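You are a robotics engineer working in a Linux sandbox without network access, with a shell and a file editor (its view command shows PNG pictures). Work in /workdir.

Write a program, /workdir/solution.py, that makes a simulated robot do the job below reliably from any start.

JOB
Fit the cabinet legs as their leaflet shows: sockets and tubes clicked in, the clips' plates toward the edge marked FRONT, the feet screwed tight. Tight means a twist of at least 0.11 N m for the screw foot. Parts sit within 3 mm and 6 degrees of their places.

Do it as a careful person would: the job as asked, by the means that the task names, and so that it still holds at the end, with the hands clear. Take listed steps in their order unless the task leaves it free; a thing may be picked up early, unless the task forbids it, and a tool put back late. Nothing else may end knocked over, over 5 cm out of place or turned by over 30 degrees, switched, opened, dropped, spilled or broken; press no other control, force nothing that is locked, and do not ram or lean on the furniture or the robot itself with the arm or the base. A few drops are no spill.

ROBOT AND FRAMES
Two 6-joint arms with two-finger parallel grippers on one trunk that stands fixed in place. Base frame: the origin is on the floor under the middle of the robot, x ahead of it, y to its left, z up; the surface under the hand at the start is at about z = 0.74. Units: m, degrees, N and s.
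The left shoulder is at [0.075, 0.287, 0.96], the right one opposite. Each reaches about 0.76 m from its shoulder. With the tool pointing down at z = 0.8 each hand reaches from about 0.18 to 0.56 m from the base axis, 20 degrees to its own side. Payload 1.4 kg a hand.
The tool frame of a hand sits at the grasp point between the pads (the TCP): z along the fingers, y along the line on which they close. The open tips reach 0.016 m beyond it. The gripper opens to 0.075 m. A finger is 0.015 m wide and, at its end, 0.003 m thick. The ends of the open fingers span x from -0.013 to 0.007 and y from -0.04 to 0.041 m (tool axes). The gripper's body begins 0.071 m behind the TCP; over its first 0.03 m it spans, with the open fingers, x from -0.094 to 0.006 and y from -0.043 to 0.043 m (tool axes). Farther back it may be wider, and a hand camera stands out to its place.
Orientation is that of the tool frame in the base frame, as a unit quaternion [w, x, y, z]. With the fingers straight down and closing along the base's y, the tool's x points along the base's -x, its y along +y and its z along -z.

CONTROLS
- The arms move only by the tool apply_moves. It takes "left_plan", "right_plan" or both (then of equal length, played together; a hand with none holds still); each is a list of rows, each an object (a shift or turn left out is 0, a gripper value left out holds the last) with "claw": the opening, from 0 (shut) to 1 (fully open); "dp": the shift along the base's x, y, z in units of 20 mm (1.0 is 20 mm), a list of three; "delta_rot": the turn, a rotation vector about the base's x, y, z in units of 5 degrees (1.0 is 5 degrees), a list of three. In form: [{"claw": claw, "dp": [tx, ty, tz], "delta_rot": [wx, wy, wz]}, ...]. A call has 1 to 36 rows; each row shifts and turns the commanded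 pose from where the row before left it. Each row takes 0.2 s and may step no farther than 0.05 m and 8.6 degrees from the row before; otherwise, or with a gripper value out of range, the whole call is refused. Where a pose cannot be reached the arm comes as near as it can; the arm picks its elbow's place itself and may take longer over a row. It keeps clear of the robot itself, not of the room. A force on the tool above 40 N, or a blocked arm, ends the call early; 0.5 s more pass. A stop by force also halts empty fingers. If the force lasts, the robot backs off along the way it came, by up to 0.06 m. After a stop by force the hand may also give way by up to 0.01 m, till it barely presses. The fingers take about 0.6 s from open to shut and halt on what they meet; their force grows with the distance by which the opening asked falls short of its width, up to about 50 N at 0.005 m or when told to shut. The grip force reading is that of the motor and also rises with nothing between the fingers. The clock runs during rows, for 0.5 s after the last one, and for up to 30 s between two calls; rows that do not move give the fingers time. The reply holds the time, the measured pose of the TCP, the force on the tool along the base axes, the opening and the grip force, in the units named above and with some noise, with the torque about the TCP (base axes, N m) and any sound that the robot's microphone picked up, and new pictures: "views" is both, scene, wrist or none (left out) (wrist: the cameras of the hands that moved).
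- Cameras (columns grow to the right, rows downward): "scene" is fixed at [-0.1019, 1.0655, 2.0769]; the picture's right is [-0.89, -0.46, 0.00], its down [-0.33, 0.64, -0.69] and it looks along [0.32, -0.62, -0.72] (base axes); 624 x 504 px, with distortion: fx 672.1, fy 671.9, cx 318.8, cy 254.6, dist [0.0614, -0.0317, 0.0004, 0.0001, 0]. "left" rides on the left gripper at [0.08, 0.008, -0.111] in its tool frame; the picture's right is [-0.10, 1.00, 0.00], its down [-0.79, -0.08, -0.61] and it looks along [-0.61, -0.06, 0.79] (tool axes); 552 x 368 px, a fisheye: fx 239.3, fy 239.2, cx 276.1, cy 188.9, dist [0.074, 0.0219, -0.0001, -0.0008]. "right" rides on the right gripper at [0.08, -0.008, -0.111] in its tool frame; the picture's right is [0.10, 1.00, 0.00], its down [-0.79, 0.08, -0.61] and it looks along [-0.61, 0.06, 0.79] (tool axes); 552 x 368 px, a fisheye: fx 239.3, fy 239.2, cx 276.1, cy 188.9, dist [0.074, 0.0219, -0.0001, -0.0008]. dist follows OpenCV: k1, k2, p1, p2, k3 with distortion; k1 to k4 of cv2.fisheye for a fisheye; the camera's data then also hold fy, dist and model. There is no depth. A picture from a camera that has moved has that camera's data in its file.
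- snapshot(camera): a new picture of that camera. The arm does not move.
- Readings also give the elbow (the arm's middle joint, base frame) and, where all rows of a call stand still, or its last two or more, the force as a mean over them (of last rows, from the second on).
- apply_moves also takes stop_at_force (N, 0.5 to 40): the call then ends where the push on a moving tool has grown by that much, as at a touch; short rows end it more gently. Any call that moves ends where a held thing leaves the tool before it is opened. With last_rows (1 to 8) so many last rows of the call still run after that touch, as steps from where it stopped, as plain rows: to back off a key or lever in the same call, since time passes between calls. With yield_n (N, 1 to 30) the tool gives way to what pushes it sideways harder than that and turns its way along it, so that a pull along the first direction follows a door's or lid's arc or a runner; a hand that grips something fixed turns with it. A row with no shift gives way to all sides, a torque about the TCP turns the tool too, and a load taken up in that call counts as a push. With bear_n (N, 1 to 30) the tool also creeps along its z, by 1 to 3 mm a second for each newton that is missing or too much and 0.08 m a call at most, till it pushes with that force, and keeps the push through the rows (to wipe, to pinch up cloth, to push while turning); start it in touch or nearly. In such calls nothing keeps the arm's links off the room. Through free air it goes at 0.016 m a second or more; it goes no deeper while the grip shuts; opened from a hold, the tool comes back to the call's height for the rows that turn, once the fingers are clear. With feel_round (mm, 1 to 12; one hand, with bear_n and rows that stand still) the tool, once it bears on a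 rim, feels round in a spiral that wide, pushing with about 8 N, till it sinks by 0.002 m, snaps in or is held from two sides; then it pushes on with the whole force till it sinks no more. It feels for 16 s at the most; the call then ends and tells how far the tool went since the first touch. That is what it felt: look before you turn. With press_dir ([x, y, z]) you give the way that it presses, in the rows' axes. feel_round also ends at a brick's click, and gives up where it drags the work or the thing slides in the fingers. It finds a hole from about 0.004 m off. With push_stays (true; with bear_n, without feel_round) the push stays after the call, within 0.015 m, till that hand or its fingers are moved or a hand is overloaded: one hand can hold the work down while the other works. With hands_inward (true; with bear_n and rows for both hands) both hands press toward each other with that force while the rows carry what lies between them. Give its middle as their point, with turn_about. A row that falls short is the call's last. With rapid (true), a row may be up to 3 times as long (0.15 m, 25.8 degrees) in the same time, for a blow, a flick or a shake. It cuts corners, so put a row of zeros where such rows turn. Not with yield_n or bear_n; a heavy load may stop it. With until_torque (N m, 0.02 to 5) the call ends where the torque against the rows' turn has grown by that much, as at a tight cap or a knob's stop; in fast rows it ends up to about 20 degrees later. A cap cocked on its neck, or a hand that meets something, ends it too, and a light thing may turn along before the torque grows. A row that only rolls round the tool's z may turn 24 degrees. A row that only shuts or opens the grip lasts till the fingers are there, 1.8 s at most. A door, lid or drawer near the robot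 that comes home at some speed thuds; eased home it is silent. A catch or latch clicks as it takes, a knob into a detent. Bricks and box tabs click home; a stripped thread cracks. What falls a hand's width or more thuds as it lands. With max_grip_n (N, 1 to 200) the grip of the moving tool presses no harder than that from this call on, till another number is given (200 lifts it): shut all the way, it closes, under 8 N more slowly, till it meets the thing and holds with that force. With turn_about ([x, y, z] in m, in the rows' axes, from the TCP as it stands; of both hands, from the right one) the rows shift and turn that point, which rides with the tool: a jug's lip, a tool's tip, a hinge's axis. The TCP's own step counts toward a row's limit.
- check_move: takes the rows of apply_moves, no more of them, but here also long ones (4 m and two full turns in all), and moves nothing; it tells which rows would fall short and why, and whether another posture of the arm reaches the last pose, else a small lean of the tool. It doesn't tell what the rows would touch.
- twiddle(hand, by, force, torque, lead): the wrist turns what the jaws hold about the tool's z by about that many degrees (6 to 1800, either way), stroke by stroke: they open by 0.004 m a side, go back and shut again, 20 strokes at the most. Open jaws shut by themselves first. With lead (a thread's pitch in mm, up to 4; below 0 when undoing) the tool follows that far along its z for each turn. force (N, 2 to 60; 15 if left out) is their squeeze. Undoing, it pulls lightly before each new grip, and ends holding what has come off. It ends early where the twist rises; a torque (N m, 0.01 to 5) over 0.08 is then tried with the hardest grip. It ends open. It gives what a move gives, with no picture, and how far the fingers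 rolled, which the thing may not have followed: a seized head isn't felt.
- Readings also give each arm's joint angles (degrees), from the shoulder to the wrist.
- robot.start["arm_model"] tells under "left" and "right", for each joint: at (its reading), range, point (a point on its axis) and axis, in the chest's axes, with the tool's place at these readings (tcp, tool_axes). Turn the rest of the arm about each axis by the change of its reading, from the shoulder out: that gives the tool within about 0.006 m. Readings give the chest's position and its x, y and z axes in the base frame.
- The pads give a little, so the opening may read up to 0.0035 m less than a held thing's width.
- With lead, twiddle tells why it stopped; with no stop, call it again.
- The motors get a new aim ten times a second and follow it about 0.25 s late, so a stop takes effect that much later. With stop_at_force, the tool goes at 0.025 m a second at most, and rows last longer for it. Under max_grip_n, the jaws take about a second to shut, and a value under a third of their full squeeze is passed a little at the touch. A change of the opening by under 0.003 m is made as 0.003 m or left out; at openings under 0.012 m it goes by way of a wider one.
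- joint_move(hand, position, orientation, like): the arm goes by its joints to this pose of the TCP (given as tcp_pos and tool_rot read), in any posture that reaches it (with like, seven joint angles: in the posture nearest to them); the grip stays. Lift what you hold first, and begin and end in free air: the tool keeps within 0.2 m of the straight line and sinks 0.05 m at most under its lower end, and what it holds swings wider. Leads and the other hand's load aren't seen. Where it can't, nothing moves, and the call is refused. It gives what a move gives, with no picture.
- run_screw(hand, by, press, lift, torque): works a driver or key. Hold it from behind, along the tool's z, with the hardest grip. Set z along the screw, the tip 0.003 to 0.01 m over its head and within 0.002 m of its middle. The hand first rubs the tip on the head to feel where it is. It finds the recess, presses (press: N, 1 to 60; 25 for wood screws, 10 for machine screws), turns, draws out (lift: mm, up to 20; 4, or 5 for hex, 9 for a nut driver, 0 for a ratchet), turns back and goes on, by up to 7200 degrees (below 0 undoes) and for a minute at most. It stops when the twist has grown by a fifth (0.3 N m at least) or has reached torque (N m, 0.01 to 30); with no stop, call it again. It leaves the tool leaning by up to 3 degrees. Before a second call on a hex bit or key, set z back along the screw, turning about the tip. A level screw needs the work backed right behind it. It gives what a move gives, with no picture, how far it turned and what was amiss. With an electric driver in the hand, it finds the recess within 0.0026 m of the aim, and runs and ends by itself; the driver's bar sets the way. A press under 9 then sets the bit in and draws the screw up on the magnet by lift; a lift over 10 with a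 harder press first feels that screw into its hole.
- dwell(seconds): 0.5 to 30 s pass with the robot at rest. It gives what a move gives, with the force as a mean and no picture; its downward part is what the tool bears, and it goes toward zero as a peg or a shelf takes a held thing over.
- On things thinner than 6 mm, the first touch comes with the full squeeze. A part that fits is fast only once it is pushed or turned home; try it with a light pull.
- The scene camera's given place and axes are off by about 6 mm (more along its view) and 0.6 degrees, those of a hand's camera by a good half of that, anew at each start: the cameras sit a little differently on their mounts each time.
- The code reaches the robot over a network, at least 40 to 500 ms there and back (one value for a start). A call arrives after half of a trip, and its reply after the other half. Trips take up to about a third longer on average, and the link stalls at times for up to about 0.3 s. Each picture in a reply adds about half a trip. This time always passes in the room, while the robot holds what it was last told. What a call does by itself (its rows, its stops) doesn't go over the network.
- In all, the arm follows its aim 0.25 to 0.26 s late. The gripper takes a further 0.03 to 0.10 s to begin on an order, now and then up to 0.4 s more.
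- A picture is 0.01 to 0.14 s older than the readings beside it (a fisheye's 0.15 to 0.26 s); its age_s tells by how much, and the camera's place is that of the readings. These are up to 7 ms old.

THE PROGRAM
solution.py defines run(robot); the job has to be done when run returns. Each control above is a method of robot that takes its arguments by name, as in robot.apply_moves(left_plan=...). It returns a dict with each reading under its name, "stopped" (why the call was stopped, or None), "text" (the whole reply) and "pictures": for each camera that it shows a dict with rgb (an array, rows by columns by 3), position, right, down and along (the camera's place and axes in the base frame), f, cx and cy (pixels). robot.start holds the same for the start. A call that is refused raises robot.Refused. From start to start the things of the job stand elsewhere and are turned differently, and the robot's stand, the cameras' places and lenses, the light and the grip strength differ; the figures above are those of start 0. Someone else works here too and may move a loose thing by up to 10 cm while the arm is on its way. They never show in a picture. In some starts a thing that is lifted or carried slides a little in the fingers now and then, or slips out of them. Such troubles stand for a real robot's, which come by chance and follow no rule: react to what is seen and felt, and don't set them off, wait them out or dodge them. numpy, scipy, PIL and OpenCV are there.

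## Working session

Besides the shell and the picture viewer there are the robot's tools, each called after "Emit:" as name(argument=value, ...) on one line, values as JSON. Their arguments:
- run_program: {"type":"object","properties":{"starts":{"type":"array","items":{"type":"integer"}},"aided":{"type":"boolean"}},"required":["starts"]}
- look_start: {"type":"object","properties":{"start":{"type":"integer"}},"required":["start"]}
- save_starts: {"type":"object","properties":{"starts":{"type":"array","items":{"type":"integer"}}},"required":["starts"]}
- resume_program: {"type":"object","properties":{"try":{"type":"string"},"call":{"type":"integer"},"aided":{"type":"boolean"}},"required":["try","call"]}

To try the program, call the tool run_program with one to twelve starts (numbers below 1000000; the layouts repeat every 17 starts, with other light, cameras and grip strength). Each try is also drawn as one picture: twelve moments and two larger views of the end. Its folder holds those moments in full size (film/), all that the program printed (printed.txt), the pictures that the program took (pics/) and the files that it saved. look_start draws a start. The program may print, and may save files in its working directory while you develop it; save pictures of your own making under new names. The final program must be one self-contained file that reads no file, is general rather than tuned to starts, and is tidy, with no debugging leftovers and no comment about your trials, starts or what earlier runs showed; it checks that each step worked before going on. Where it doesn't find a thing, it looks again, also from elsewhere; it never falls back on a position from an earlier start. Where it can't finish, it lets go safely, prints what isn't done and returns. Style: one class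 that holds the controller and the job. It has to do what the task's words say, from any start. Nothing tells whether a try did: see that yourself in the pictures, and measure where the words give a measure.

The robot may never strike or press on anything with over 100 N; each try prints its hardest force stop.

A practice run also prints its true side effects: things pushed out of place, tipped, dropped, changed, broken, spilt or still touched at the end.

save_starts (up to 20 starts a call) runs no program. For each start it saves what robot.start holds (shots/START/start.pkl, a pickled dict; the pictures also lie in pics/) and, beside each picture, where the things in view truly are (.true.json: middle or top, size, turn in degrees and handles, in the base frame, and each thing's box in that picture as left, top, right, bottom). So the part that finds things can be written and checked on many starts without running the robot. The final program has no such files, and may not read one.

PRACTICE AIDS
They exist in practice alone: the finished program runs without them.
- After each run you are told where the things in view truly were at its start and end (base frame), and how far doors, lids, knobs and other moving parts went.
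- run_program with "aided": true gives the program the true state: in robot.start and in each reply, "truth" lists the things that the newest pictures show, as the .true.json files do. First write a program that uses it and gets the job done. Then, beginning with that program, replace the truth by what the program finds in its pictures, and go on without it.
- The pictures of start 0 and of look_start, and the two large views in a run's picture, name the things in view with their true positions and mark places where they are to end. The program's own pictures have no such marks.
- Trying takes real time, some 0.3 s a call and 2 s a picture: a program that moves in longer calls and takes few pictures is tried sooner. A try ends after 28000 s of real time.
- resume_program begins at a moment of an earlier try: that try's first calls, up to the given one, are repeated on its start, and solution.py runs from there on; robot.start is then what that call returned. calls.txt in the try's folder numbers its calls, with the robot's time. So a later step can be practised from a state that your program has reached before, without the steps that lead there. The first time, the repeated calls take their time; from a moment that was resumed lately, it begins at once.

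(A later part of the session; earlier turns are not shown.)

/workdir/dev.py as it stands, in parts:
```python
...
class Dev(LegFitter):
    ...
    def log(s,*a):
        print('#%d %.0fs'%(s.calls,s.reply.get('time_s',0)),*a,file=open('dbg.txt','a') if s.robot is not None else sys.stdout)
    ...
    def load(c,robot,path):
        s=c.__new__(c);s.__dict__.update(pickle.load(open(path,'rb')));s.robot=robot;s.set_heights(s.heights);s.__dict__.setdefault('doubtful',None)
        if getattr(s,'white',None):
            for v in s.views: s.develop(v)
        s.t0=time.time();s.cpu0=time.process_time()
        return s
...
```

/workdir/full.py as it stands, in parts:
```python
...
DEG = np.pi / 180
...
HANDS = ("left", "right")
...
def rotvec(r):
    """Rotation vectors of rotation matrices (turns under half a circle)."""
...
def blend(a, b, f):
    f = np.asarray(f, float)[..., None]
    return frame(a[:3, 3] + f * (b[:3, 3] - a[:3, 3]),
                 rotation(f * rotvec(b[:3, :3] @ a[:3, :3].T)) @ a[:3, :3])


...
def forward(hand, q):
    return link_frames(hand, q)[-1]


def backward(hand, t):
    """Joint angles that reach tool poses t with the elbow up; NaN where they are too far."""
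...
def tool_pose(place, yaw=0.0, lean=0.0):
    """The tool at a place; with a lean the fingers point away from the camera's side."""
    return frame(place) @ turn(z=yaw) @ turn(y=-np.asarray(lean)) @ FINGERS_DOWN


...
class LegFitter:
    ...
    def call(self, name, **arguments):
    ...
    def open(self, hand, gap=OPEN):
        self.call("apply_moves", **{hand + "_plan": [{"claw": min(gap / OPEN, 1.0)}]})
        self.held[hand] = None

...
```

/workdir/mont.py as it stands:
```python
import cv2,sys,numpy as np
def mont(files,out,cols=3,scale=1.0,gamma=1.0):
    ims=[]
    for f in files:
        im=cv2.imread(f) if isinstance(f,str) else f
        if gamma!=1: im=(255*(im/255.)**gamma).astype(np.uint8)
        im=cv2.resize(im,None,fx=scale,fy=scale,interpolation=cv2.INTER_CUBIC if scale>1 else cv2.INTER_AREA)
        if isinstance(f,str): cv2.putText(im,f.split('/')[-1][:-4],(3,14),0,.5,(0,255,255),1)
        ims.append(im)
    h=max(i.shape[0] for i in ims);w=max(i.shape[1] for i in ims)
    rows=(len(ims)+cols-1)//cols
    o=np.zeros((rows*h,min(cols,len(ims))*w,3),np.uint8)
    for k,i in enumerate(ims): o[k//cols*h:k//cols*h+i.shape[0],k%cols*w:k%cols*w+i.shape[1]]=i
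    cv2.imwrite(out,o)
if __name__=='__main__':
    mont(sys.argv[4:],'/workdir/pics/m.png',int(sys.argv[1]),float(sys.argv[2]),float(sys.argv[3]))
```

```bash
cd /workdir && d=$(ls -d runs/* | tail -1); echo $d; cut -c1-260 $d/dbg.txt | head -120
```

```text
runs/021_start34
#86 224s plan socket 2 ('left', np.float64(0.3), 30)
#90 240s pick left socket [0.5814 0.3434 0.7407] 0.69 0.4 2.1 -0.0 -0.1 -0.1 0.0 0.0 | 0.5 0.5 0.5 0.2 0.3 0.0 0.2
#96 246s lowered [-2.9  2.6 -0.2 -0.3 -0.5  0.4] left [583.7 347.5 778.8] lag [-1.2 -0.4  0.6] F [-5.2, -0.2, -1.0] T [0.03, -0.05, 0.0] gap 0.056 0.0 []
#96 246s pick failed left [583.7 347.5 778.8] lag [-1.2 -0.4  0.6] F [-5.2, -0.2, -1.0] T [0.03, -0.05, 0.0] gap 0.056 0.0 []
#110 278s panel 0.89 -0.7 -0.1 -0.5 0.1 0.0 0.0 0.0 | 0.4 0.4 0.5 0.1 0.1 0.1 0.1
#110 278s panel 0.89 0.0 -0.0 -0.4 0.1 0.0 -0.0 0.0 | 0.4 0.4 0.5 0.1 0.1 0.1 0.1
#110 278s search 0.17 6 {'socket': 0, 'tube': 0, 'foot': 0, 'clip': 0, 'block': 0}
#110 278s plan socket 2 ('left', np.float64(0.3), 20)
#113 291s pick left socket [0.581  0.3439 0.741 ] 0.69 -0.4 -0.2 -0.1 0.0 -0.1 -0.0 -0.1 | 0.4 0.4 0.5 0.3 0.3 0.0 0.2
#119 298s lowered [1.  0.1 2.4 0.  0.  0. ] left [579.8 344.6 775.1] lag [-2.7  0.8  3.2] F [-2.9, -0.6, -2.7] T [-0.04, -0.08, -0.08] gap 0.056 0.1 []
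#122 300s load 0.29 1.2 0.3 0.5 0.0 1.8 0.0 -0.0 | 0.9 0.2 0.6 0.4 1.1 0.0 0.2
#122 300s load 0.7 4.0 0.4 -0.2 0.4 -1.9 -0.0 -0.1 | 0.7 0.2 0.5 0.5 0.6 0.0 0.2
#122 300s pegs 0.43 1.5
#122 300s choice 0.3 2.4
#124 306s load 0.6 -0.5 -0.1 0.1 -0.0 0.5 0.0 0.1 | 0.6 0.2 0.5 0.4 0.6 0.0 0.2
#124 306s pegs 0.28 0.0
#124 306s panel 0.89 -0.7 1.3 -1.2 0.0 0.1 -0.1 0.0 | 0.4 0.2 0.3 0.1 0.1 0.1 0.2
#124 306s panel 0.89 -0.0 0.0 -1.2 0.0 0.1 -0.0 0.0 | 0.4 0.2 0.3 0.1 0.1 0.1 0.2
#124 306s local 0.59 0.6 -0.3 -0.4 -0.0 0.0 0.0 -0.1 | 0.5 0.4 0.6 0.2 0.2 0.2 0.2
#130 312s    start [ 1.8 -0.5 11.9] [-0.  -0.4  0.1] lag [0.8 0.6 3.7] F [0.0, -0.1, -2.2] Tz -0.05 gap 0.036 
#131 314s    offered [-1.3  1.7  6.3] [0.3 0.  0.2] lag [-1.6 -0.5 -6.3] F [6.2, -3.2, 10.9] Tz -0.06 gap 0.036 
#132 321s    felt [1.5 3.4 1.6] [-0.6 -0.5  0.6] lag [0. 0. 0.] F [-5.3, 2.0, 1.5] Tz 0.03 gap 0.036 ['the left tool went since the first touch: [0.0017, 0.0015, -0.0055]', 'stopped in row 4 (left hand): it sank and bears again, or is held from two sides; the 
#133 322s    push 8 [2.1 3.1 0.3] [-0.6 -0.4  0.5] lag [-6.4  1.5 -8.8] F [-6.6, 2.9, 13.0] Tz 0.08 gap 0.036 
#134 323s    push 14 [ 1.2  3.5 -4.3] [-0.4 -0.   0.5] lag [-10.4   2.3 -11. ] F [-3.8, 1.8, 16.9] Tz 0.08 gap 0.036 ['heard: snap']
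#135 324s    relaxed [ 2.7  2.8 -2.3] [-0.5 -0.2  0.5] lag [-1.6  0.4 -2.4] F [-1.4, -0.4, 4.4] Tz 0.13 gap 0.036 
#138 327s panel 0.9 0.5 -0.2 1.0 0.1 0.1 0.3 0.0 | 0.4 0.3 0.3 0.1 0.1 0.2 0.2
#138 327s panel 0.9 0.0 0.0 1.0 0.1 0.1 0.0 0.0 | 0.4 0.3 0.3 0.1 0.1 0.2 0.2
#138 327s local 0.6 -0.9 0.5 0.2 -0.0 0.0 -0.0 0.0 | 0.9 0.5 0.6 0.2 0.2 0.2 0.2
#138 327s inspect socket 2 0.78 0.1 -0.0 -0.4 -0.1 -0.0 -0.0 -0.0 | 0.2 0.3 0.3 0.2 0.2 0.0 0.2
#138 327s plan socket 3 ('right', np.float64(0.3), 30)
#142 342s pick right socket [ 0.6384 -0.2692  0.7399] 0.55 0.4 0.4 0.4 0.0 -0.0 -0.0 0.1 | 0.6 0.3 0.5 0.2 0.3 0.0 0.2
#144 345s lowered [-0.3 -0.1  0.   0.1  0.4  0. ] right [ 636.9 -269.8  777. ] lag [ 1.4 -0.5 -1.8] F [-5.6, 0.7, 1.8] T [-0.05, 0.09, -0.02] gap 0.056 0.1 []
#147 347s load 0.63 1.1 -0.5 -0.8 -0.0 -0.7 0.0 -0.1 | 0.6 0.2 0.3 0.3 0.7 0.0 0.2
#147 347s pegs 0.48 0.0
#147 347s choice 0.2 2.5
#149 352s load 0.53 -0.4 0.0 -0.4 0.1 0.7 -0.0 0.0 | 0.8 0.2 0.4 0.3 0.5 0.0 0.2
#149 352s pegs 0.09 12.0
#149 352s panel 0.81 -1.2 0.6 0.2 -0.2 0.1 0.2 -0.0 | 0.2 0.3 0.3 0.1 0.1 0.1 0.2
#149 352s panel 0.81 -0.0 0.0 0.2 -0.2 0.1 0.0 -0.0 | 0.2 0.3 0.3 0.1 0.1 0.1 0.2
#149 352s local 0.72 -0.5 -0.2 -0.0 0.0 -0.0 0.0 -0.0 | 0.4 0.3 0.6 0.2 0.2 0.2 0.2
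#155 359s    start [-0.3  0.9 12.5] [ 0.1 -0.1 -0.2] lag [-0.3 -0.4  2.2] F [7.7, 1.9, -3.1] Tz 0.0 gap 0.037 
#156 360s    offered [-2.4 -0.8  7.5] [ 0.   0.4 -0.4] lag [-2.4 -3.2 -6.7] F [3.8, 0.4, 11.8] Tz -0.01 gap 0.037 
#157 377s    felt [-4.7  1.   6.9] [ 0.6 -0.   0.1] lag [0. 0. 0.] F [4.5, -1.4, 12.7] Tz 0.09 gap 0.037 ['the right tool went since the first touch: [-0.0005, -0.0002, 0.0002]']
#160 379s load 0.57 -0.1 0.0 0.1 -0.0 0.4 -0.0 -0.0 | 0.7 0.2 0.4 0.3 0.5 0.0 0.2
#160 379s pegs 0.22 -3.0
#160 379s panel 0.86 0.7 1.1 0.4 -0.0 0.1 -0.1 -0.0 | 0.2 0.3 0.3 0.1 0.1 0.1 0.2
#160 379s panel 0.86 -0.0 0.0 0.4 -0.0 0.1 0.0 -0.0 | 0.2 0.3 0.3 0.1 0.1 0.1 0.2
#160 379s local 0.71 -0.5 0.1 -0.2 -0.0 -0.0 -0.0 -0.1 | 0.5 0.2 0.6 0.2 0.2 0.2 0.2
#166 385s    start [-1.1 -0.9  9.5] [0.  0.2 0.2] lag [6.9 7.1 9.6] F [6.6, 1.2, -1.9] Tz 0.02 gap 0.037 
#167 387s    offered [-2.2  0.   7.5] [0.1 0.2 0.3] lag [ 5.1  2.5 -2.4] F [-0.9, -1.2, 16.5] Tz 0.05 gap 0.037 
#168 403s    felt [-2.5  0.1  7.6] [ 0.4 -0.9 -0.3] lag [0. 0. 0.] F [5.6, -1.3, 12.5] Tz 0.13 gap 0.037 ['the right tool went since the first touch: [-0.0005, -0.0001, 0.0004]']
#171 406s load 0.57 -0.3 -0.1 0.1 -0.0 0.3 -0.0 -0.0 | 0.7 0.2 0.4 0.3 0.5 0.0 0.2
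#171 406s pegs 0.15 -3.0
#171 406s panel 0.85 0.7 -1.2 0.5 -0.1 0.2 -0.1 -0.1 | 0.2 0.3 0.3 0.1 0.1 0.1 0.2
#171 406s panel 0.85 0.0 -0.0 0.6 -0.1 0.2 -0.0 -0.1 | 0.2 0.3 0.3 0.1 0.1 0.1 0.2
#171 406s local 0.69 -0.4 -0.0 0.1 -0.0 -0.0 -0.0 -0.1 | 0.5 0.2 0.5 0.2 0.2 0.2 0.2
#177 412s    start [-0.  -1.2 10.5] [-0.2 -0.2  0.4] lag [6.7 4.  9.9] F [0.7, 0.0, -2.7] Tz 0.06 gap 0.037 
#178 413s    offered [0.  0.1 7.7] [-0.1 -0.4  0.3] lag [ 4.6 -1.4 -1.1] F [-3.7, -3.5, 10.4] Tz 0.14 gap 0.037 
#179 430s    felt [-0.2 -1.8  7.3] [ 0.8 -1.5 -0.2] lag [0. 0. 0.] F [-3.9, -0.9, 9.2] Tz -0.03 gap 0.037 ['the right tool went since the first touch: [-0.0003, 0.0006, 0.0008]']
#182 438s load 0.71 1.6 0.4 -0.5 -0.2 -0.2 0.0 0.0 | 0.6 0.2 0.3 0.3 0.5 0.0 0.2
#182 438s pegs 0.48 -6.0
#184 441s put right [403.3  24.1 792. ] lag [10.9 12.7 -0.9] F [-1.0, 1.7, 11.2] T [-0.19, 0.17, -0.09] gap 0.037 50.0 []
#186 443s plan socket 3 ('right', np.float64(0.3), 20)
#189 452s pick right socket [ 0.5256 -0.2551  0.7405] 0.65 0.8 1.8 0.2 0.0 -0.1 0.0 -0.0 | 0.6 0.2 0.5 0.2 0.3 0.0 0.2
#193 456s lowered [-0.5 -0.3 -0.3  0.1  0.  -0.1] right [ 525.4 -253.   778. ] lag [5.5 4.9 5.3] F [-7.0, -0.6, 0.6] T [0.1, -0.1, -0.04] gap 0.056 0.1 []
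#194 458s pick failed right [ 524.9 -254.   778.2] lag [6.  5.9 5.1] F [5.7, 1.3, 2.3] T [-0.01, -0.05, -0.03] gap 0.052 49.7 []
#208 489s panel 0.87 0.1 -1.5 0.4 -0.0 -0.0 -0.1 -0.1 | 0.4 0.4 0.5 0.1 0.1 0.1 0.1
#208 489s panel 0.87 0.0 -0.0 0.4 -0.0 -0.0 -0.0 -0.1 | 0.4 0.4 0.5 0.1 0.1 0.1 0.1
#208 489s search 0.17 6 {'socket': 0, 'tube': 0, 'foot': 0, 'clip': 0, 'block': 0}
#208 489s plan socket 3 ('right', np.float64(0.3), 20)
#211 499s pick right socket [ 0.5279 -0.2772  0.7411] 0.55 -0.6 -1.4 -0.1 0.1 -0.1 -0.0 -0.2 | 0.6 0.2 0.5 0.3 0.3 0.0 0.2
#212 500s lowered [12.2 -7.8  0.6 -1.8  2.3  0.4] right [ 514.3 -285.7  773.2] lag [11.6  7.3  5.2] F [-0.2, 0.0, 2.8] T [0.02, 0.06, 0.03] gap 0.056 0.1 []
#212 500s pick failed right [ 514.3 -285.7  773.2] lag [11.6  7.3  5.2] F [-0.2, 0.0, 2.8] T [0.02, 0.06, 0.03] gap 0.056 0.1 []
#226 529s panel 0.84 0.6 -0.5 -0.2 -0.2 0.1 -0.1 0.0 | 0.3 0.4 0.5 0.1 0.1 0.1 0.1
#226 529s panel 0.83 0.0 -0.0 -0.2 -0.2 0.1 -0.0 0.0 | 0.3 0.4 0.5 0.1 0.1 0.1 0.1
#226 529s search 0.17 6 {'socket': 0, 'tube': 0, 'foot': 0, 'clip': 0, 'block': 0}
#226 529s plan socket 3 ('right', np.float64(0.3), 20)
#229 541s pick right socket [ 0.5274 -0.2843  0.7404] 0.62 0.1 0.1 -0.1 0.1 -0.0 -0.0 0.0 | 0.2 0.6 0.5 0.3 0.2 0.0 0.2
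#230 542s lowered [12.1  7.9  0.  -1.6  2.5  1.9] right [ 517.3 -295.   773.1] lag [9.9 9.1 4.4] F [-0.7, 0.4, 1.7] T [-0.08, 0.07, -0.04] gap 0.056 0.1 []
#230 542s pick failed right [ 517.3 -295.   773.1] lag [9.9 9.1 4.4] F [-0.7, 0.4, 1.7] T [-0.08, 0.07, -0.04] gap 0.056 0.1 []
#244 576s panel 0.85 0.7 0.5 0.7 0.0 -0.0 -0.1 -0.1 | 0.5 0.4 0.5 0.1 0.1 0.1 0.1
#244 576s panel 0.85 0.0 0.0 0.7 0.0 -0.0 -0.0 -0.1 | 0.5 0.4 0.5 0.1 0.1 0.1 0.1
#244 576s search 0.17 6 {'socket': 0, 'tube': 0, 'foot': 0, 'clip': 0, 'block': 0}
#244 576s plan socket 3 ('right', np.float64(0.3), 20)
#247 586s pick right socket [ 0.5279 -0.2843  0.7407] 0.59 -0.4 0.9 -0.2 0.1 0.0 -0.0 -0.1 | 0.1 0.6 0.5 0.3 0.2 0.0 0.2
#248 588s lowered [ 8.  10.4 -0.3 -1.7  1.1  2. ] right [ 516.8 -291.7  775.1] lag [10.5  7.5  2.7] F [-0.5, 0.5, 3.3] T [0.04, 0.05, -0.07] gap 0.056 0.0 []
#248 588s pick failed right [ 516.8 -291.7  775.1] lag [10.5  7.5  2.7] F [-0.5, 0.5, 3.3] T [0.04, 0.05, -0.07] gap 0.056 0.0 []
#262 622s panel 0.82 -1.0 -0.2 -0.2 -0.1 0.1 -0.0 -0.1 | 0.3 0.3 0.4 0.1 0.1 0.1 0.1
#262 622s panel 0.82 -0.0 -0.0 -0.2 -0.1 0.1 -0.0 -0.1 | 0.3 0.3 0.4 0.1 0.1 0.1 0.1
#262 622s search 0.17 6 {'socket': 0, 'tube': 0, 'foot': 0, 'clip': 0, 'block': 0}
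#262 622s plan socket 3 ('right', np.float64(0.3), 20)
#265 631s pick right socket [ 0.5247 -0.2842  0.7407] 0.61 -0.0 1.3 -0.3 0.1 -0.0 -0.0 -0.1 | 0.2 0.6 0.5 0.3 0.2 0.0 0.2
#271 638s lowered [ 0.1  0.2 -0.5 -0.  -0.1  0.4] right [ 524.7 -284.5  777.8] lag [ 7.2 11.3  8.6] F [2.6, 0.2, -2.8] T [-0.06, -0.03, -0.06] gap 0.056 0.1 []
#274 641s load 0.56 1.8 -0.4 0.3 -0.2 -0.5 -0.0 -0.1 | 0.6 0.2 0.5 0.3 0.6 0.0 0.2
#274 641s pegs 0.26 3.0
#274 641s choice 0.3 2.4
#276 644s load 0.58 0.8 0.0 -0.7 -0.1 0.3 0.0 0.0 | 0.7 0.2 0.5 0.3 0.6 0.0 0.2
#276 644s pegs 0.33 1.5
#276 644s panel 0.86 -0.1 1.2 0.5 -0.1 0.1 -0.1 -0.1 | 0.2 0.3 0.4 0.1 0.1 0.1 0.2
#276 644s panel 0.86 -0.0 0.0 0.5 -0.1 0.1 -0.0 -0.1 | 0.2 0.3 0.4 0.1 0.1 0.1 0.2
#276 644s local 0.74 -0.4 -0.1 -0.1 -0.0 -0.0 0.0 -0.0 | 0.4 0.2 0.6 0.2 0.2 0.2 0.2
#282 650s    start [ 0.2  1.7 11.2] [ 0.1 -0.   0. ] lag [5.9 8.  7. ] F [-0.1, 0.0, -1.1] Tz 0.05 gap 0.037 
#283 651s    offered [-3.7 -0.3  6.9] [-0.1  0.7 -0. ] lag [ 5.1  8.1 -2.3] F [0.8, -0.1, 14.8] Tz 0.06 gap 0.037 
#284 668s    felt [-4.6 -0.9  7.5] [ 1.9 -0.5 -0.7] lag [0. 0. 0.] F [4.5, 1.2, 11.8] Tz 0.05 gap 0.037 ['the right tool went since the first touch: [-0.0004, -0.0011, 0.0007]']
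#287 670s load 0.6 -0.1 -0.0 0.1 -0.1 0.3 0.0 0.1 | 0.7 0.2 0.5 0.3 0.6 0.0 0.2
#287 670s pegs 0.26 1.5
#287 670s panel 0.85 -1.4 0.7 0.6 -0.1 0.1 0.4 -0.0 | 0.2 0.3 0.4 0.1 0.1 0.1 0.2
#287 670s panel 0.85 -0.0 0.0 0.6 -0.1 0.1 -0.0 -0.0 | 0.2 0.3 0.4 0.1 0.1 0.1 0.2
#287 670s local 0.68 -0.5 -0.0 0.0 -0.0 -0.0 0.0 -0.0 | 0.4 0.2 0.6 0.2 0.2 0.2 0.2
#293 677s    start [ 1.3  1.3 12.2] [ 0.3 -0.1 -0.1] lag [5.5 8.4 8.6] F [-3.3, -0.7, -1.5] Tz 0.05 gap 0.037 
#294 678s    offered [-2.6  0.8  7.3] [ 0.1  0.5 -0.2] lag [5.4 7.2 0.2] F [3.0, 0.2, 14.4] Tz 0.05 gap 0.037 
#295 695s    felt [-2.6  0.1  7.4] [ 0.8  0.8 -0.8] lag [0. 0. 0.] F [2.4, 0.2, 10.5] Tz 0.05 gap 0.037 ['the right tool went since the first touch: [-0.0002, -0.0007, 0.0002]']
#298 697s load 0.65 0.2 0.0 -0.1 0.1 0.4 -0.0 0.0 | 0.6 0.1 0.4 0.3 0.5 0.0 0.2
#298 697s pegs 0.18 -1.5
#298 697s panel 0.85 0.5 0.4 0.3 -0.0 0.0 0.1 -0.0 | 0.2 0.3 0.4 0.1 0.1 0.1 0.2
#298 697s panel 0.85 0.0 0.0 0.3 -0.0 0.0 0.0 -0.0 | 0.2 0.3 0.4 0.1 0.1 0.1 0.2
#298 697s local 0.69 -0.2 -0.0 -0.0 -0.0 -0.0 0.0 -0.0 | 0.4 0.2 0.6 0.2 0.2 0.2 0.2
#304 703s    start [ 0.9  0.7 11.7] [-0.  -0.3  0.4] lag [2.1 4.2 9.9] F [3.6, 1.6, -2.8] Tz 0.04 gap 0.037 
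#305 704s    offered [-0.1 -0.1  7.8] [-0.  -0.3  0.1] lag [0.4 3.2 0.6] F [5.1, 1.6, 11.3] Tz 0.13 gap 0.037 
#306 721s    felt [-0.4  1.9  1.9] [-0.2  0.4  0.2] lag [0. 0. 0.] F [-6.0, -4.9, 7.6] Tz 0.16 gap 0.037 ['the right tool went since the first touch: [-0.0006, -0.0001, -0.0059]']
```

```bash
cd /workdir && python3 -c "
from mont import *;import glob
f=sorted(glob.glob('runs/021_start34/o/*.png'));print(len(f));mont(f[:20],'pics/m.png',5,1.0,1.0)"; grep -n "STOP" runs/021_start34/dbg.txt | cut -c1-420
```

```text
43
166:#376 852s STOP left [ 331.3 -100.5  789.6] lag [0. 0. 0.] F [-2.3, 4.3, 13.3] T [0.17, 0.16, -0.05] gap 0.036 50.2 ['stops so far: 1, the hardest at 41 N', 'stopped in row 2 (left hand): the force on the tool passed its limit at 41 N (the readings are from after the stop); the commanded pose is now the mea']
168:#377 853s STOP left [ 332.5 -102.2  790.7] lag [0. 0. 0.] F [3.7, -3.4, 16.0] T [0.23, 0.2, -0.03] gap 0.036 49.6 ['stops so far: 2, the hardest at 43 N', 'stopped in row 2 (left hand): the force on the tool passed its limit at 43 N (the readings are from after the stop); the commanded pose is now the mea']
170:#378 854s STOP left [ 331.7 -101.   790. ] lag [0. 0. 0.] F [3.2, -5.0, 13.0] T [0.22, 0.18, -0.02] gap 0.036 49.9 ['stops so far: 3, the hardest at 48 N', 'stopped in row 3 (left hand): the force on the tool passed its limit at 48 N (the readings are from after the stop); the commanded pose is now the mea']
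```

View /workdir/pics/m.png

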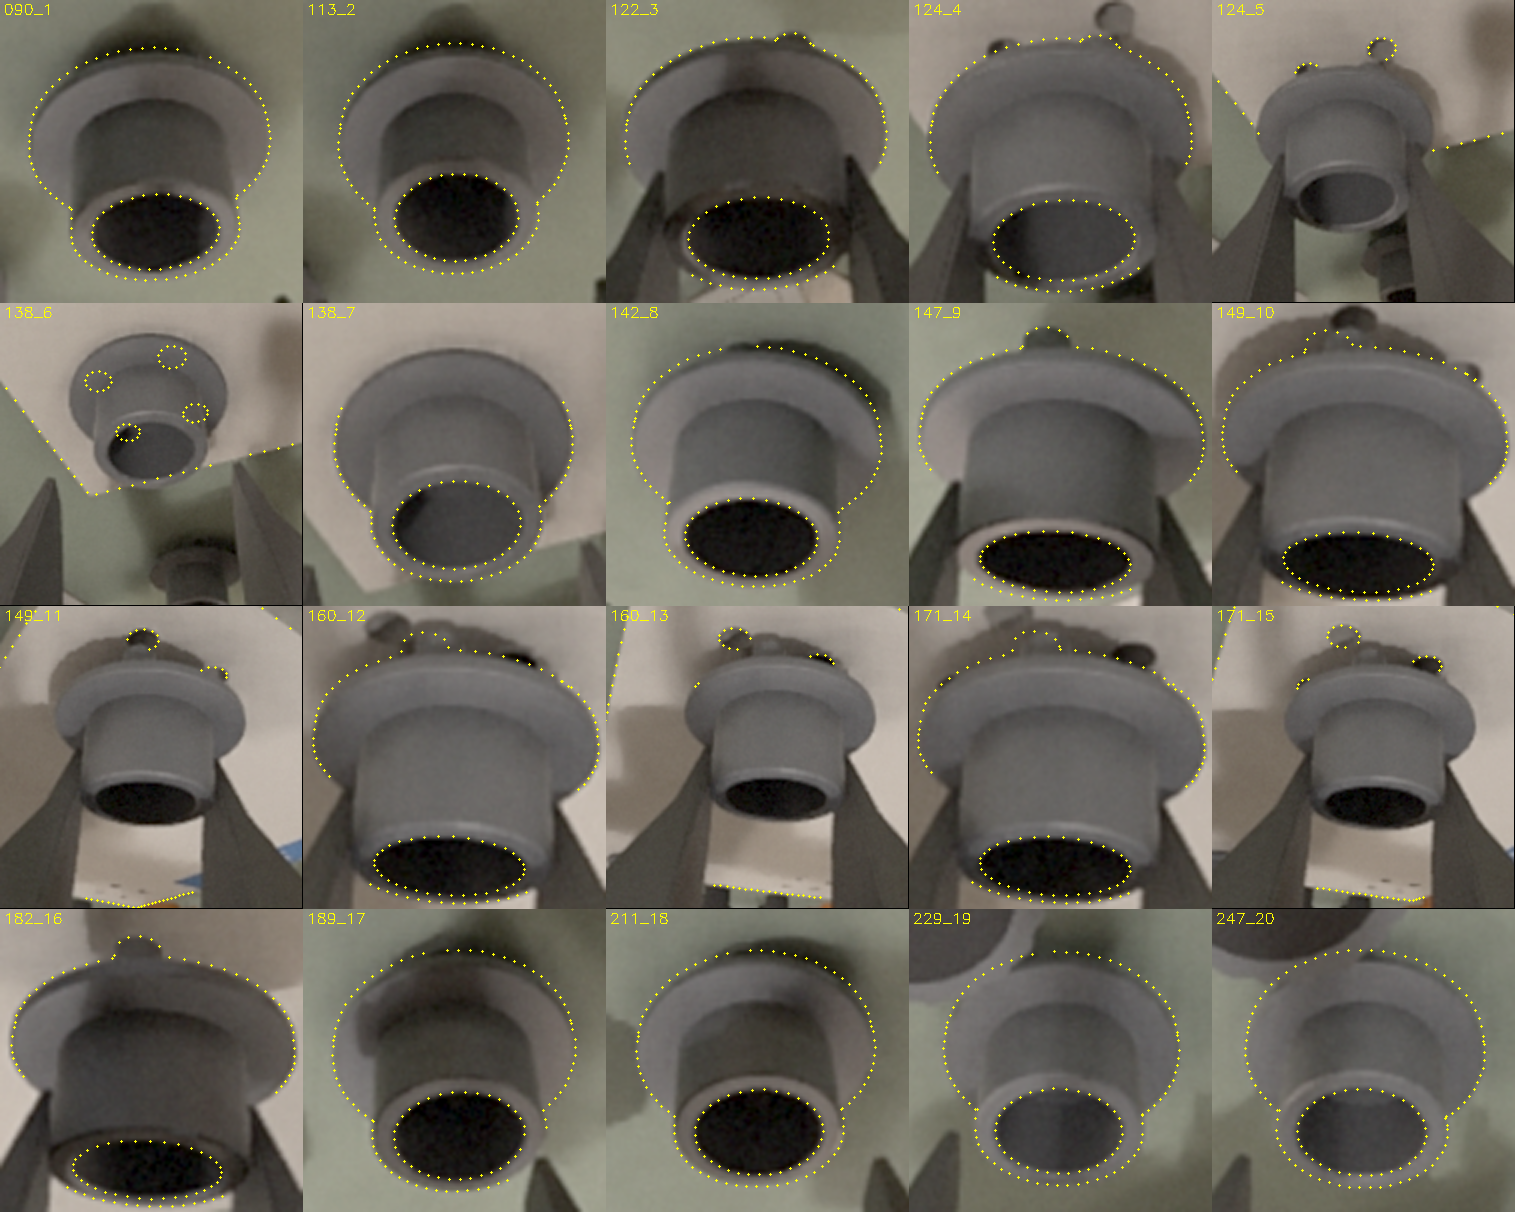

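```bash
cd /workdir
cat > solution.py <<'E'
import sys,os;sys.path.insert(0,'/workdir')
from dev import *
def both(s,Q,rows=1):
    kw={}
    for h in HANDS:
        a,b=s.aim[h],forward(h,Q[h]);P=[a]+list(blend(a,b,np.arange(1,rows+1)/rows))
        kw[h+'_plan']=[{"dp":((b[:3,3]-a[:3,3])/.02).tolist(),"delta_rot":(rotvec(b[:3,:3]@a[:3,:3].T)/(5*DEG)).tolist()} for a,b in zip(P,P[1:])];s.aim[h]=b
    s.call('apply_moves',**kw)
def run(robot):
    s=Dev(robot);D=[]
    Q0={'left':backward('left',tool_pose([.48,.25,.95],0.,.4)),'right':backward('right',tool_pose([.36,-.25,.95],0.3,.1))}
    both(s,Q0,14)
    amp=np.array([.6,.6,.8,2,2,2])*DEG
    seq=list(np.r_[np.linspace(0,1,6),np.linspace(1,-1,13)[1:],np.linspace(-1,1,13)[1:]])
    U=[np.full(6,u) for u in seq]+[s.random.uniform(-1,1,6)*k for k in [1]*20+[4]*14]
    for u in U:
        Q={h:Q0[h]+amp*u for h in HANDS};both(s,Q,1 if len(D)<50 else 4)
        D.append([[Q[h],s.joints[h].copy(),np.array(s.reply[h+'_joint angles'])] for h in HANDS])
    pickle.dump(D,open('D.pkl','wb'))
    w=s.reply
    r=s.call('joint_move',hand='left',position=w['left_tcp_pos'],orientation=w['left_tool_rot'])
    s.log(w['left_tcp_pos'],w['left_tool_rot'],r['text'][:900])
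E
```

```text
(no output)
```

Emit:
run_program(starts=[34,36])

```text
start 34: the program ran to its end; ended at 67 s after 66 calls; force stops 0; side effects: none; picture: runs/022_start34/film.png
truly, at the start (base frame, m): cabinet floor panel middle [0.422, -0.001, 0.749], turned -101.0 degrees; plinth clip middle [0.289, 0.318, 0.751], turned 157.0 degrees; plinth clip middle [0.277, 0.241, 0.751], turned -96.0 degrees; leg socket middle [0.58, 0.339, 0.759], turned -115.0 degrees; leg tube middle [0.445, 0.237, 0.782], turned -73.0 degrees; screw foot middle [0.278, -0.299, 0.759], turned -65.0 degrees; leg socket middle [0.634, -0.274, 0.759], turned -96.0 degrees; leg tube middle [0.454, 0.308, 0.782], turned -85.0 degrees; screw foot middle [0.537, -0.353, 0.759], turned 65.0 degrees; leg socket middle [0.568, 0.247, 0.759], turned -81.0 degrees; leg tube middle [0.373, 0.271, 0.782], turned -88.0 degrees; screw foot middle [0.549, -0.438, 0.759], turned -87.0 degrees; leg socket middle [0.521, -0.259, 0.759], turned 128.0 degrees; leg tube middle [0.368, 0.341, 0.782], turned -71.0 degrees; screw foot middle [0.418, -0.415, 0.759], turned 55.0 degrees; green lever breaker middle [0.375, -0.49, 0.778], turned -93.0 degrees
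truly, at the end (base frame, m): cabinet floor panel middle [0.422, -0.001, 0.749], turned -101.0 degrees; plinth clip middle [0.289, 0.318, 0.751], turned 157.0 degrees; plinth clip middle [0.277, 0.241, 0.751], turned -96.0 degrees; leg socket middle [0.58, 0.339, 0.759], turned -115.0 degrees; leg tube middle [0.445, 0.237, 0.782], turned -73.0 degrees; screw foot middle [0.278, -0.299, 0.759], turned -65.0 degrees; leg socket middle [0.634, -0.274, 0.759], turned -96.0 degrees; leg tube middle [0.454, 0.308, 0.782], turned -85.0 degrees; screw foot middle [0.537, -0.353, 0.759], turned 65.0 degrees; leg socket middle [0.568, 0.247, 0.759], turned -81.0 degrees; leg tube middle [0.373, 0.271, 0.782], turned -88.0 degrees; screw foot middle [0.549, -0.438, 0.759], turned -87.0 degrees; leg socket middle [0.521, -0.259, 0.759], turned 128.0 degrees; leg tube middle [0.368, 0.341, 0.782], turned -71.0 degrees; screw foot middle [0.418, -0.415, 0.759], turned 55.0 degrees; thick pine block middle [0.395, -0.28, 0.753], turned -90.0 degrees

start 36: the program ran to its end; ended at 66 s after 66 calls; force stops 0; side effects: none; picture: runs/022_start36/film.png
truly, at the start (base frame, m): cabinet floor panel middle [0.329, -0.097, 0.749], turned -97.0 degrees; plinth clip middle [0.24, 0.226, 0.751], turned 179.0 degrees; plinth clip middle [0.224, 0.127, 0.751], turned -93.0 degrees; leg socket middle [0.483, 0.23, 0.759], turned -112.0 degrees; leg tube middle [0.388, 0.132, 0.782], turned -72.0 degrees; screw foot middle [0.203, -0.44, 0.759], turned -152.0 degrees; leg socket middle [0.526, -0.509, 0.759], turned 123.0 degrees; leg tube middle [0.4, 0.235, 0.756], turned 159.0 degrees; screw foot middle [0.371, -0.528, 0.759], turned 133.0 degrees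; leg socket middle [0.515, 0.068, 0.759], turned -87.0 degrees; leg tube middle [0.313, 0.133, 0.782], turned -85.0 degrees; screw foot middle [0.262, -0.4, 0.757], turned 17.0 degrees; leg socket middle [0.48, -0.345, 0.759], turned -74.0 degrees; leg tube middle [0.325, 0.225, 0.782], turned -90.0 degrees; screw foot middle [0.524, -0.25, 0.759], turned -79.0 degrees; thick pine block middle [0.345, -0.38, 0.753], turned -90.0 degrees
truly, at the end (base frame, m): cabinet floor panel middle [0.329, -0.097, 0.749], turned -97.0 degrees; plinth clip middle [0.24, 0.226, 0.751], turned 179.0 degrees; plinth clip middle [0.224, 0.127, 0.751], turned -93.0 degrees; leg socket middle [0.483, 0.23, 0.759], turned -112.0 degrees; leg tube middle [0.388, 0.132, 0.782], turned -72.0 degrees; screw foot middle [0.203, -0.44, 0.759], turned -152.0 degrees; leg socket middle [0.526, -0.509, 0.759], turned 123.0 degrees; leg tube middle [0.4, 0.235, 0.756], turned 159.0 degrees; screw foot middle [0.371, -0.528, 0.759], turned 133.0 degrees; leg socket middle [0.515, 0.068, 0.759], turned -87.0 degrees; leg tube middle [0.313, 0.133, 0.782], turned -85.0 degrees; screw foot middle [0.262, -0.4, 0.757], turned 17.0 degrees; leg socket middle [0.48, -0.345, 0.759], turned -74.0 degrees; leg tube middle [0.325, 0.225, 0.782], turned -90.0 degrees; screw foot middle [0.524, -0.25, 0.759], turned -79.0 degrees; thick pine block middle [0.345, -0.38, 0.753], turned -90.0 degrees
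```

```bash
cd /workdir && cut -c1-200 runs/022_start34/dbg.txt | head -20; python3 - <<'E'
import pickle,numpy as np
np.set_printoptions(precision=2,suppress=True,linewidth=200)
D=pickle.load(open('runs/022_start34/D.pkl','rb'));DEG=np.pi/180
for k in (0,):
    A=np.array([d[k][0] for d in D])/DEG;R=np.array([d[k][1] for d in D])/DEG
    for i in range(len(D)): 
        if i<36 or i>54: print(i,A[i]-A[0],A[i]-R[i])
E
```

```text
#66 67s [0.502, 0.2563, 0.9593] [0.237, -0.05, 0.97, -0.024] time_s: 66.8
left_tcp_pos: [0.5033, 0.2553, 0.9598]
left_tool_rot: [0.24, -0.052, 0.969, -0.027]
left_force: [-3.2, -0.3, -1.9]
left_torque: [-0.02, -0.03, 0.03]
left_finger_gap: 0.075
left_gripper_force: 0.0
left_joint angles: [5.0, 22.0, 0.0, 84.5, 45.5, 90.7, 10.9]
left_elbow: [0.1792, 0.2899, 1.205]
right_tcp_pos: [0.3851, -0.243, 0.9534]
right_tool_rot: [0.094, -0.202, 0.975, -0.014]
right_force: [-4.6, -0.9, -0.2]
right_torque: [0.04, 0.05, -0.07]
right_finger_gap: 0.075
right_gripper_force: 0.1
right_joint angles: [12.3, 12.3, 0.0, 96.2, 60.8, 91.7, -11.3]
right_elbow: [0.1342, -0.2839, 1.218]
chest position: [0.0003, -0.0002, 0.9602]
chest axes: [[1.0, 0.0, 0.0], [0.0, 1.0, 0.0], [0.0, 0.0, 1.0]]
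0 [0. 0. 0. 0. 0. 0.] [ 0.16  0.09  0.14 -0.9  -0.02  0.76]
1 [0.12 0.12 0.16 0.4  0.4  0.4 ] [ 0.07  0.21 -0.33 -0.42  0.15  0.55]
2 [0.24 0.24 0.32 0.8  0.8  0.8 ] [ 0.12  0.2  -0.18  0.01  0.45  0.55]
3 [0.36 0.36 0.48 1.2  1.2  1.2 ] [ 0.29  0.31 -0.14  0.45  0.7   0.8 ]
4 [0.48 0.48 0.64 1.6  1.6  1.6 ] [ 0.09  0.32 -0.12  0.6   0.31  0.79]
5 [0.6 0.6 0.8 2.  2.  2. ] [ 0.22  0.46 -0.35  0.77  0.69  0.75]
6 [0.5  0.5  0.67 1.67 1.67 1.67] [ 0.13  0.13 -0.27  0.33  0.35  0.44]
7 [0.4  0.4  0.53 1.33 1.33 1.33] [ 0.13 -0.09 -0.01 -0.15  0.04  0.07]
8 [0.3 0.3 0.4 1.  1.  1. ] [-0.   -0.09 -0.18 -0.43 -0.27 -0.18]
9 [0.2  0.2  0.27 0.67 0.67 0.67] [ 0.06 -0.14 -0.3  -0.63 -0.32 -0.52]
10 [0.1  0.1  0.13 0.33 0.33 0.33] [ 0.01 -0.17 -0.15 -0.74 -0.62 -0.47]
11 [0. 0. 0. 0. 0. 0.] [ 0.04 -0.08 -0.28 -0.49 -0.55 -0.53]
12 [-0.1  -0.1  -0.13 -0.33 -0.33 -0.33] [ 0.21 -0.18 -0.11 -0.6  -0.3  -0.25]
13 [-0.2  -0.2  -0.27 -0.67 -0.67 -0.67] [ 0.05 -0.34  0.13 -1.04 -0.36 -0.48]
14 [-0.3 -0.3 -0.4 -1.  -1.  -1. ] [ 0.04 -0.08 -0.18 -0.64 -0.36 -0.46]
15 [-0.4  -0.4  -0.53 -1.33 -1.33 -1.33] [ 0.04 -0.19 -0.24 -0.75 -0.32 -0.43]
16 [-0.5  -0.5  -0.67 -1.67 -1.67 -1.67] [-0.01 -0.23 -0.04 -0.9  -0.51 -0.53]
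17 [-0.6 -0.6 -0.8 -2.  -2.  -2. ] [ 0.05  0.03 -0.4  -0.58 -0.51 -0.57]
18 [-0.5  -0.5  -0.67 -1.67 -1.67 -1.67] [ 0.15  0.11 -0.46 -0.05 -0.03 -0.15]
19 [-0.4  -0.4  -0.53 -1.33 -1.33 -1.33] [ 0.21  0.23 -0.38  0.34  0.14  0.06]
20 [-0.3 -0.3 -0.4 -1.  -1.  -1. ] [ 0.23  0.31 -0.27  0.62  0.32  0.35]
21 [-0.2  -0.2  -0.27 -0.67 -0.67 -0.67] [ 0.17  0.45 -0.37  0.81  0.45  0.7 ]
22 [-0.1  -0.1  -0.13 -0.33 -0.33 -0.33] [ 0.27  0.39 -0.31  0.56  0.72  0.72]
23 [0. 0. 0. 0. 0. 0.] [ 0.16  0.49 -0.32  0.74  0.63  0.59]
24 [0.1  0.1  0.13 0.33 0.33 0.33] [ 0.13  0.28 -0.21  0.52  0.48  0.45]
25 [0.2  0.2  0.27 0.67 0.67 0.67] [ 0.08  0.43 -0.54  0.71  0.47  0.71]
26 [0.3 0.3 0.4 1.  1.  1. ] [ 0.09  0.43 -0.31  0.62  0.43  0.69]
27 [0.4  0.4  0.53 1.33 1.33 1.33] [0.16 0.16 0.01 0.45 0.59 0.58]
28 [0.5  0.5  0.67 1.67 1.67 1.67] [0.04 0.06 0.05 0.33 0.23 0.36]
29 [0.6 0.6 0.8 2.  2.  2. ] [-0.02  0.07  0.21  0.39  0.36  0.57]
30 [ 0.16 -0.28 -0.73 -1.93  1.25  1.65] [ 0.1  -0.3  -0.2  -1.31 -0.08  0.32]
31 [ 0.13  0.28  0.07  1.74  1.26 -1.99] [ 0.01  0.25 -0.24  0.88 -0.06 -0.65]
32 [ 0.43 -0.56  0.37 -1.3   1.45  0.17] [-0.17 -0.17 -0.37 -0.38 -0.07  0.45]
33 [-0.24 -0.09 -0.75 -1.5   0.68  0.59] [-0.17  0.14 -0.27 -0.48 -0.63  0.55]
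34 [ 0.14 -0.14  0.8   1.92  0.74  0.6 ] [-0.16  0.1  -0.1   0.97 -0.26  0.42]
35 [ 0.23 -0.13 -0.58  0.89  0.1  -0.76] [-0.15  0.16 -0.36 -0.19 -0.74 -0.72]
55 [-2.35 -0.65 -2.7   2.44 -3.62  3.24] [-0.14 -0.54  0.23 -1.08 -0.69 -0.49]
56 [ 2.13 -1.79  2.33 -7.05 -1.91 -1.12] [-0.01 -0.07 -0.15 -0.93  0.51 -0.57]
57 [-0.05  2.29  1.76 -3.06 -3.68  5.81] [-0.15  0.17 -0.04  0.59 -0.53  0.77]
58 [ 1.83  0.05 -1.    7.92 -2.94 -5.08] [-0.2  -0.26 -0.25  0.99  0.26 -1.14]
59 [1.82 1.5  1.07 7.33 6.81 3.97] [-0.12  0.21  0.1  -0.12  0.7   0.55]
60 [ 1.73 -1.21 -2.3   2.72  3.43 -5.33] [-0.06 -0.28 -0.31 -0.76 -0.62 -1.05]
61 [-0.5   1.97  0.39  1.25 -4.89  0.42] [-0.01  0.36 -0.16 -0.69 -0.83  0.69]
62 [ 0.11 -1.97  3.08  1.14 -7.9   4.36] [ 0.08 -0.48  0.32 -0.67 -0.63  0.7 ]
63 [ 2.3   0.43 -1.15 -5.    2.76 -4.88] [ 0.06  0.25 -0.01 -1.17  0.95 -0.89]
```

```bash
cd /workdir && python3 - <<'E'
import pickle,numpy as np,sys
sys.path.insert(0,'.')
from full import *
np.set_printoptions(precision=2,suppress=True,linewidth=200)
for st in(34,36):
  D=pickle.load(open(f'runs/022_start{st}/D.pkl','rb'))
  for k,h in enumerate(HANDS):
    A=np.array([d[k][0] for d in D])/DEG;R=np.array([d[k][1] for d in D])/DEG;J=np.array([d[k][2] for d in D])[:,[0,1,3,4,5,6]]
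    print(st,h,'mine-read sd',(R-J).std(0),'mean',(R-J).mean(0))
    out=[]
    for j in range(6):
        best=None
        for b in np.arange(0,1.3,.02):
          for off in np.arange(-.5,.5,.02):
            pred=R[:-1,j]+0
            pred=np.clip(pred,A[1:,j]-off-b,A[1:,j]-off+b);e=np.sqrt(np.mean((pred-R[1:,j])**2))
            if best is None or e<best[0]: best=(e,b,off,pred)
        out.append(best)
    print('  band',np.array([o[1] for o in out]),'off',np.array([o[2] for o in out]),'rms',np.array([o[0] for o in out]))
    P=np.array([o[3] for o in out]).T
    e=(forward(h,P*DEG)[:,:3,3]-forward(h,R[1:]*DEG)[:,:3,3])*1e3
    print('  tcp rms small',e[:29].std(0),'mid',e[29:49].std(0),'large',e[49:].std(0),' raw',((forward(h,A*DEG)[:,:3,3]-forward(h,R*DEG)[:,:3,3])*1e3).std(0))
    if st==34 and k==0:
        for i in range(18,30): print('   ',J[i],(forward(h,R[i]*DEG)[:3,3]-forward(h,A[i]*DEG)[:3,3])*1e3)
E
```

```text
34 left mine-read sd [1.58 0.07 0.08 0.07 4.04 3.67] mean [-14.06  -0.    -0.01   0.01  -5.37 -13.19]
  band [0.04 0.24 0.08 0.74 0.56 0.66] off [ 0.04  0.02 -0.14 -0.1   0.02 -0.02] rms [0.11 0.14 0.22 0.21 0.17 0.18]
  tcp rms small [0.67 0.5  0.71] mid [1.05 0.79 0.96] large [0.87 1.   0.71]  raw [2.76 1.36 2.07]
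    [ 7.8 21.4 85.3 48.2 94.3  8.1] [-2.33 -0.84 -1.8 ]
    [ 7.8 21.4 85.3 48.2 94.3  8.1] [-0.36 -1.14 -0.05]
    [ 7.8 21.4 85.3 48.2 94.2  8.1] [ 1.31 -1.24  1.48]
    [ 7.5 21.4 85.5 48.4 93.9  8. ] [ 1.8  -0.73  2.08]
    [ 7.6 21.4 85.8 48.8 93.8  7.7] [ 0.99 -0.62  1.65]
    [ 7.3 21.4 85.9 49.  93.3  7.2] [ 1.8 -0.   2.5]
    [ 7.2 21.8 85.8 49.7 92.9  6.8] [ 1.31 -0.08  1.32]
    [ 7.1 21.8 86.2 49.9 92.6  6.7] [0.74 0.16 0.82]
    [ 7.  21.8 86.2 50.2 92.2  6.3] [ 1.37 -0.11  1.88]
    [ 7.  22.1 86.1 50.6 92.1  5.9] [ 2.01 -0.16  1.53]
    [ 6.7 22.4 86.1 51.1 91.4  5.3] [ 1.66 -0.12  0.94]
    [ 6.6 22.4 86.2 51.3 91.3  5.3] [2.71 0.44 1.83]
34 right mine-read sd [0.05 0.05 0.06 0.06 0.05 0.06] mean [-0.    0.01 -0.01  0.   -0.01  0.  ]
  band [0.06 0.24 0.12 0.54 0.64 0.74] off [ 0.08 -0.12  0.16 -0.3   0.04  0.  ] rms [0.1  0.16 0.21 0.22 0.14 0.18]
  tcp rms small [0.8  0.5  0.51] mid [1.01 0.67 0.71] large [1.02 0.68 0.63]  raw [2.16 1.51 1.15]
36 left mine-read sd [1.51 0.05 0.09 0.07 3.98 3.68] mean [-13.91   0.     0.01   0.    -5.35 -12.79]
  band [0.06 0.26 0.14 0.66 0.56 0.66] off [-0.04  0.   -0.24  0.16  0.   -0.2 ] rms [0.08 0.14 0.23 0.21 0.2  0.2 ]
  tcp rms small [0.82 0.46 0.89] mid [0.94 0.59 0.87] large [1.36 0.47 0.85]  raw [2.65 1.25 2.01]
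36 right mine-read sd [0.04 0.06 0.06 0.06 0.05 0.06] mean [ 0.   -0.01  0.02 -0.02  0.01  0.01]
  band [0.08 0.2  0.1  0.48 0.56 0.7 ] off [ 0.06 -0.02  0.16 -0.18  0.06 -0.02] rms [0.09 0.12 0.17 0.21 0.18 0.2 ]
  tcp rms small [0.59 0.45 0.51] mid [0.92 0.45 0.48] large [0.89 0.53 0.45]  raw [1.99 1.28 1.06]
```

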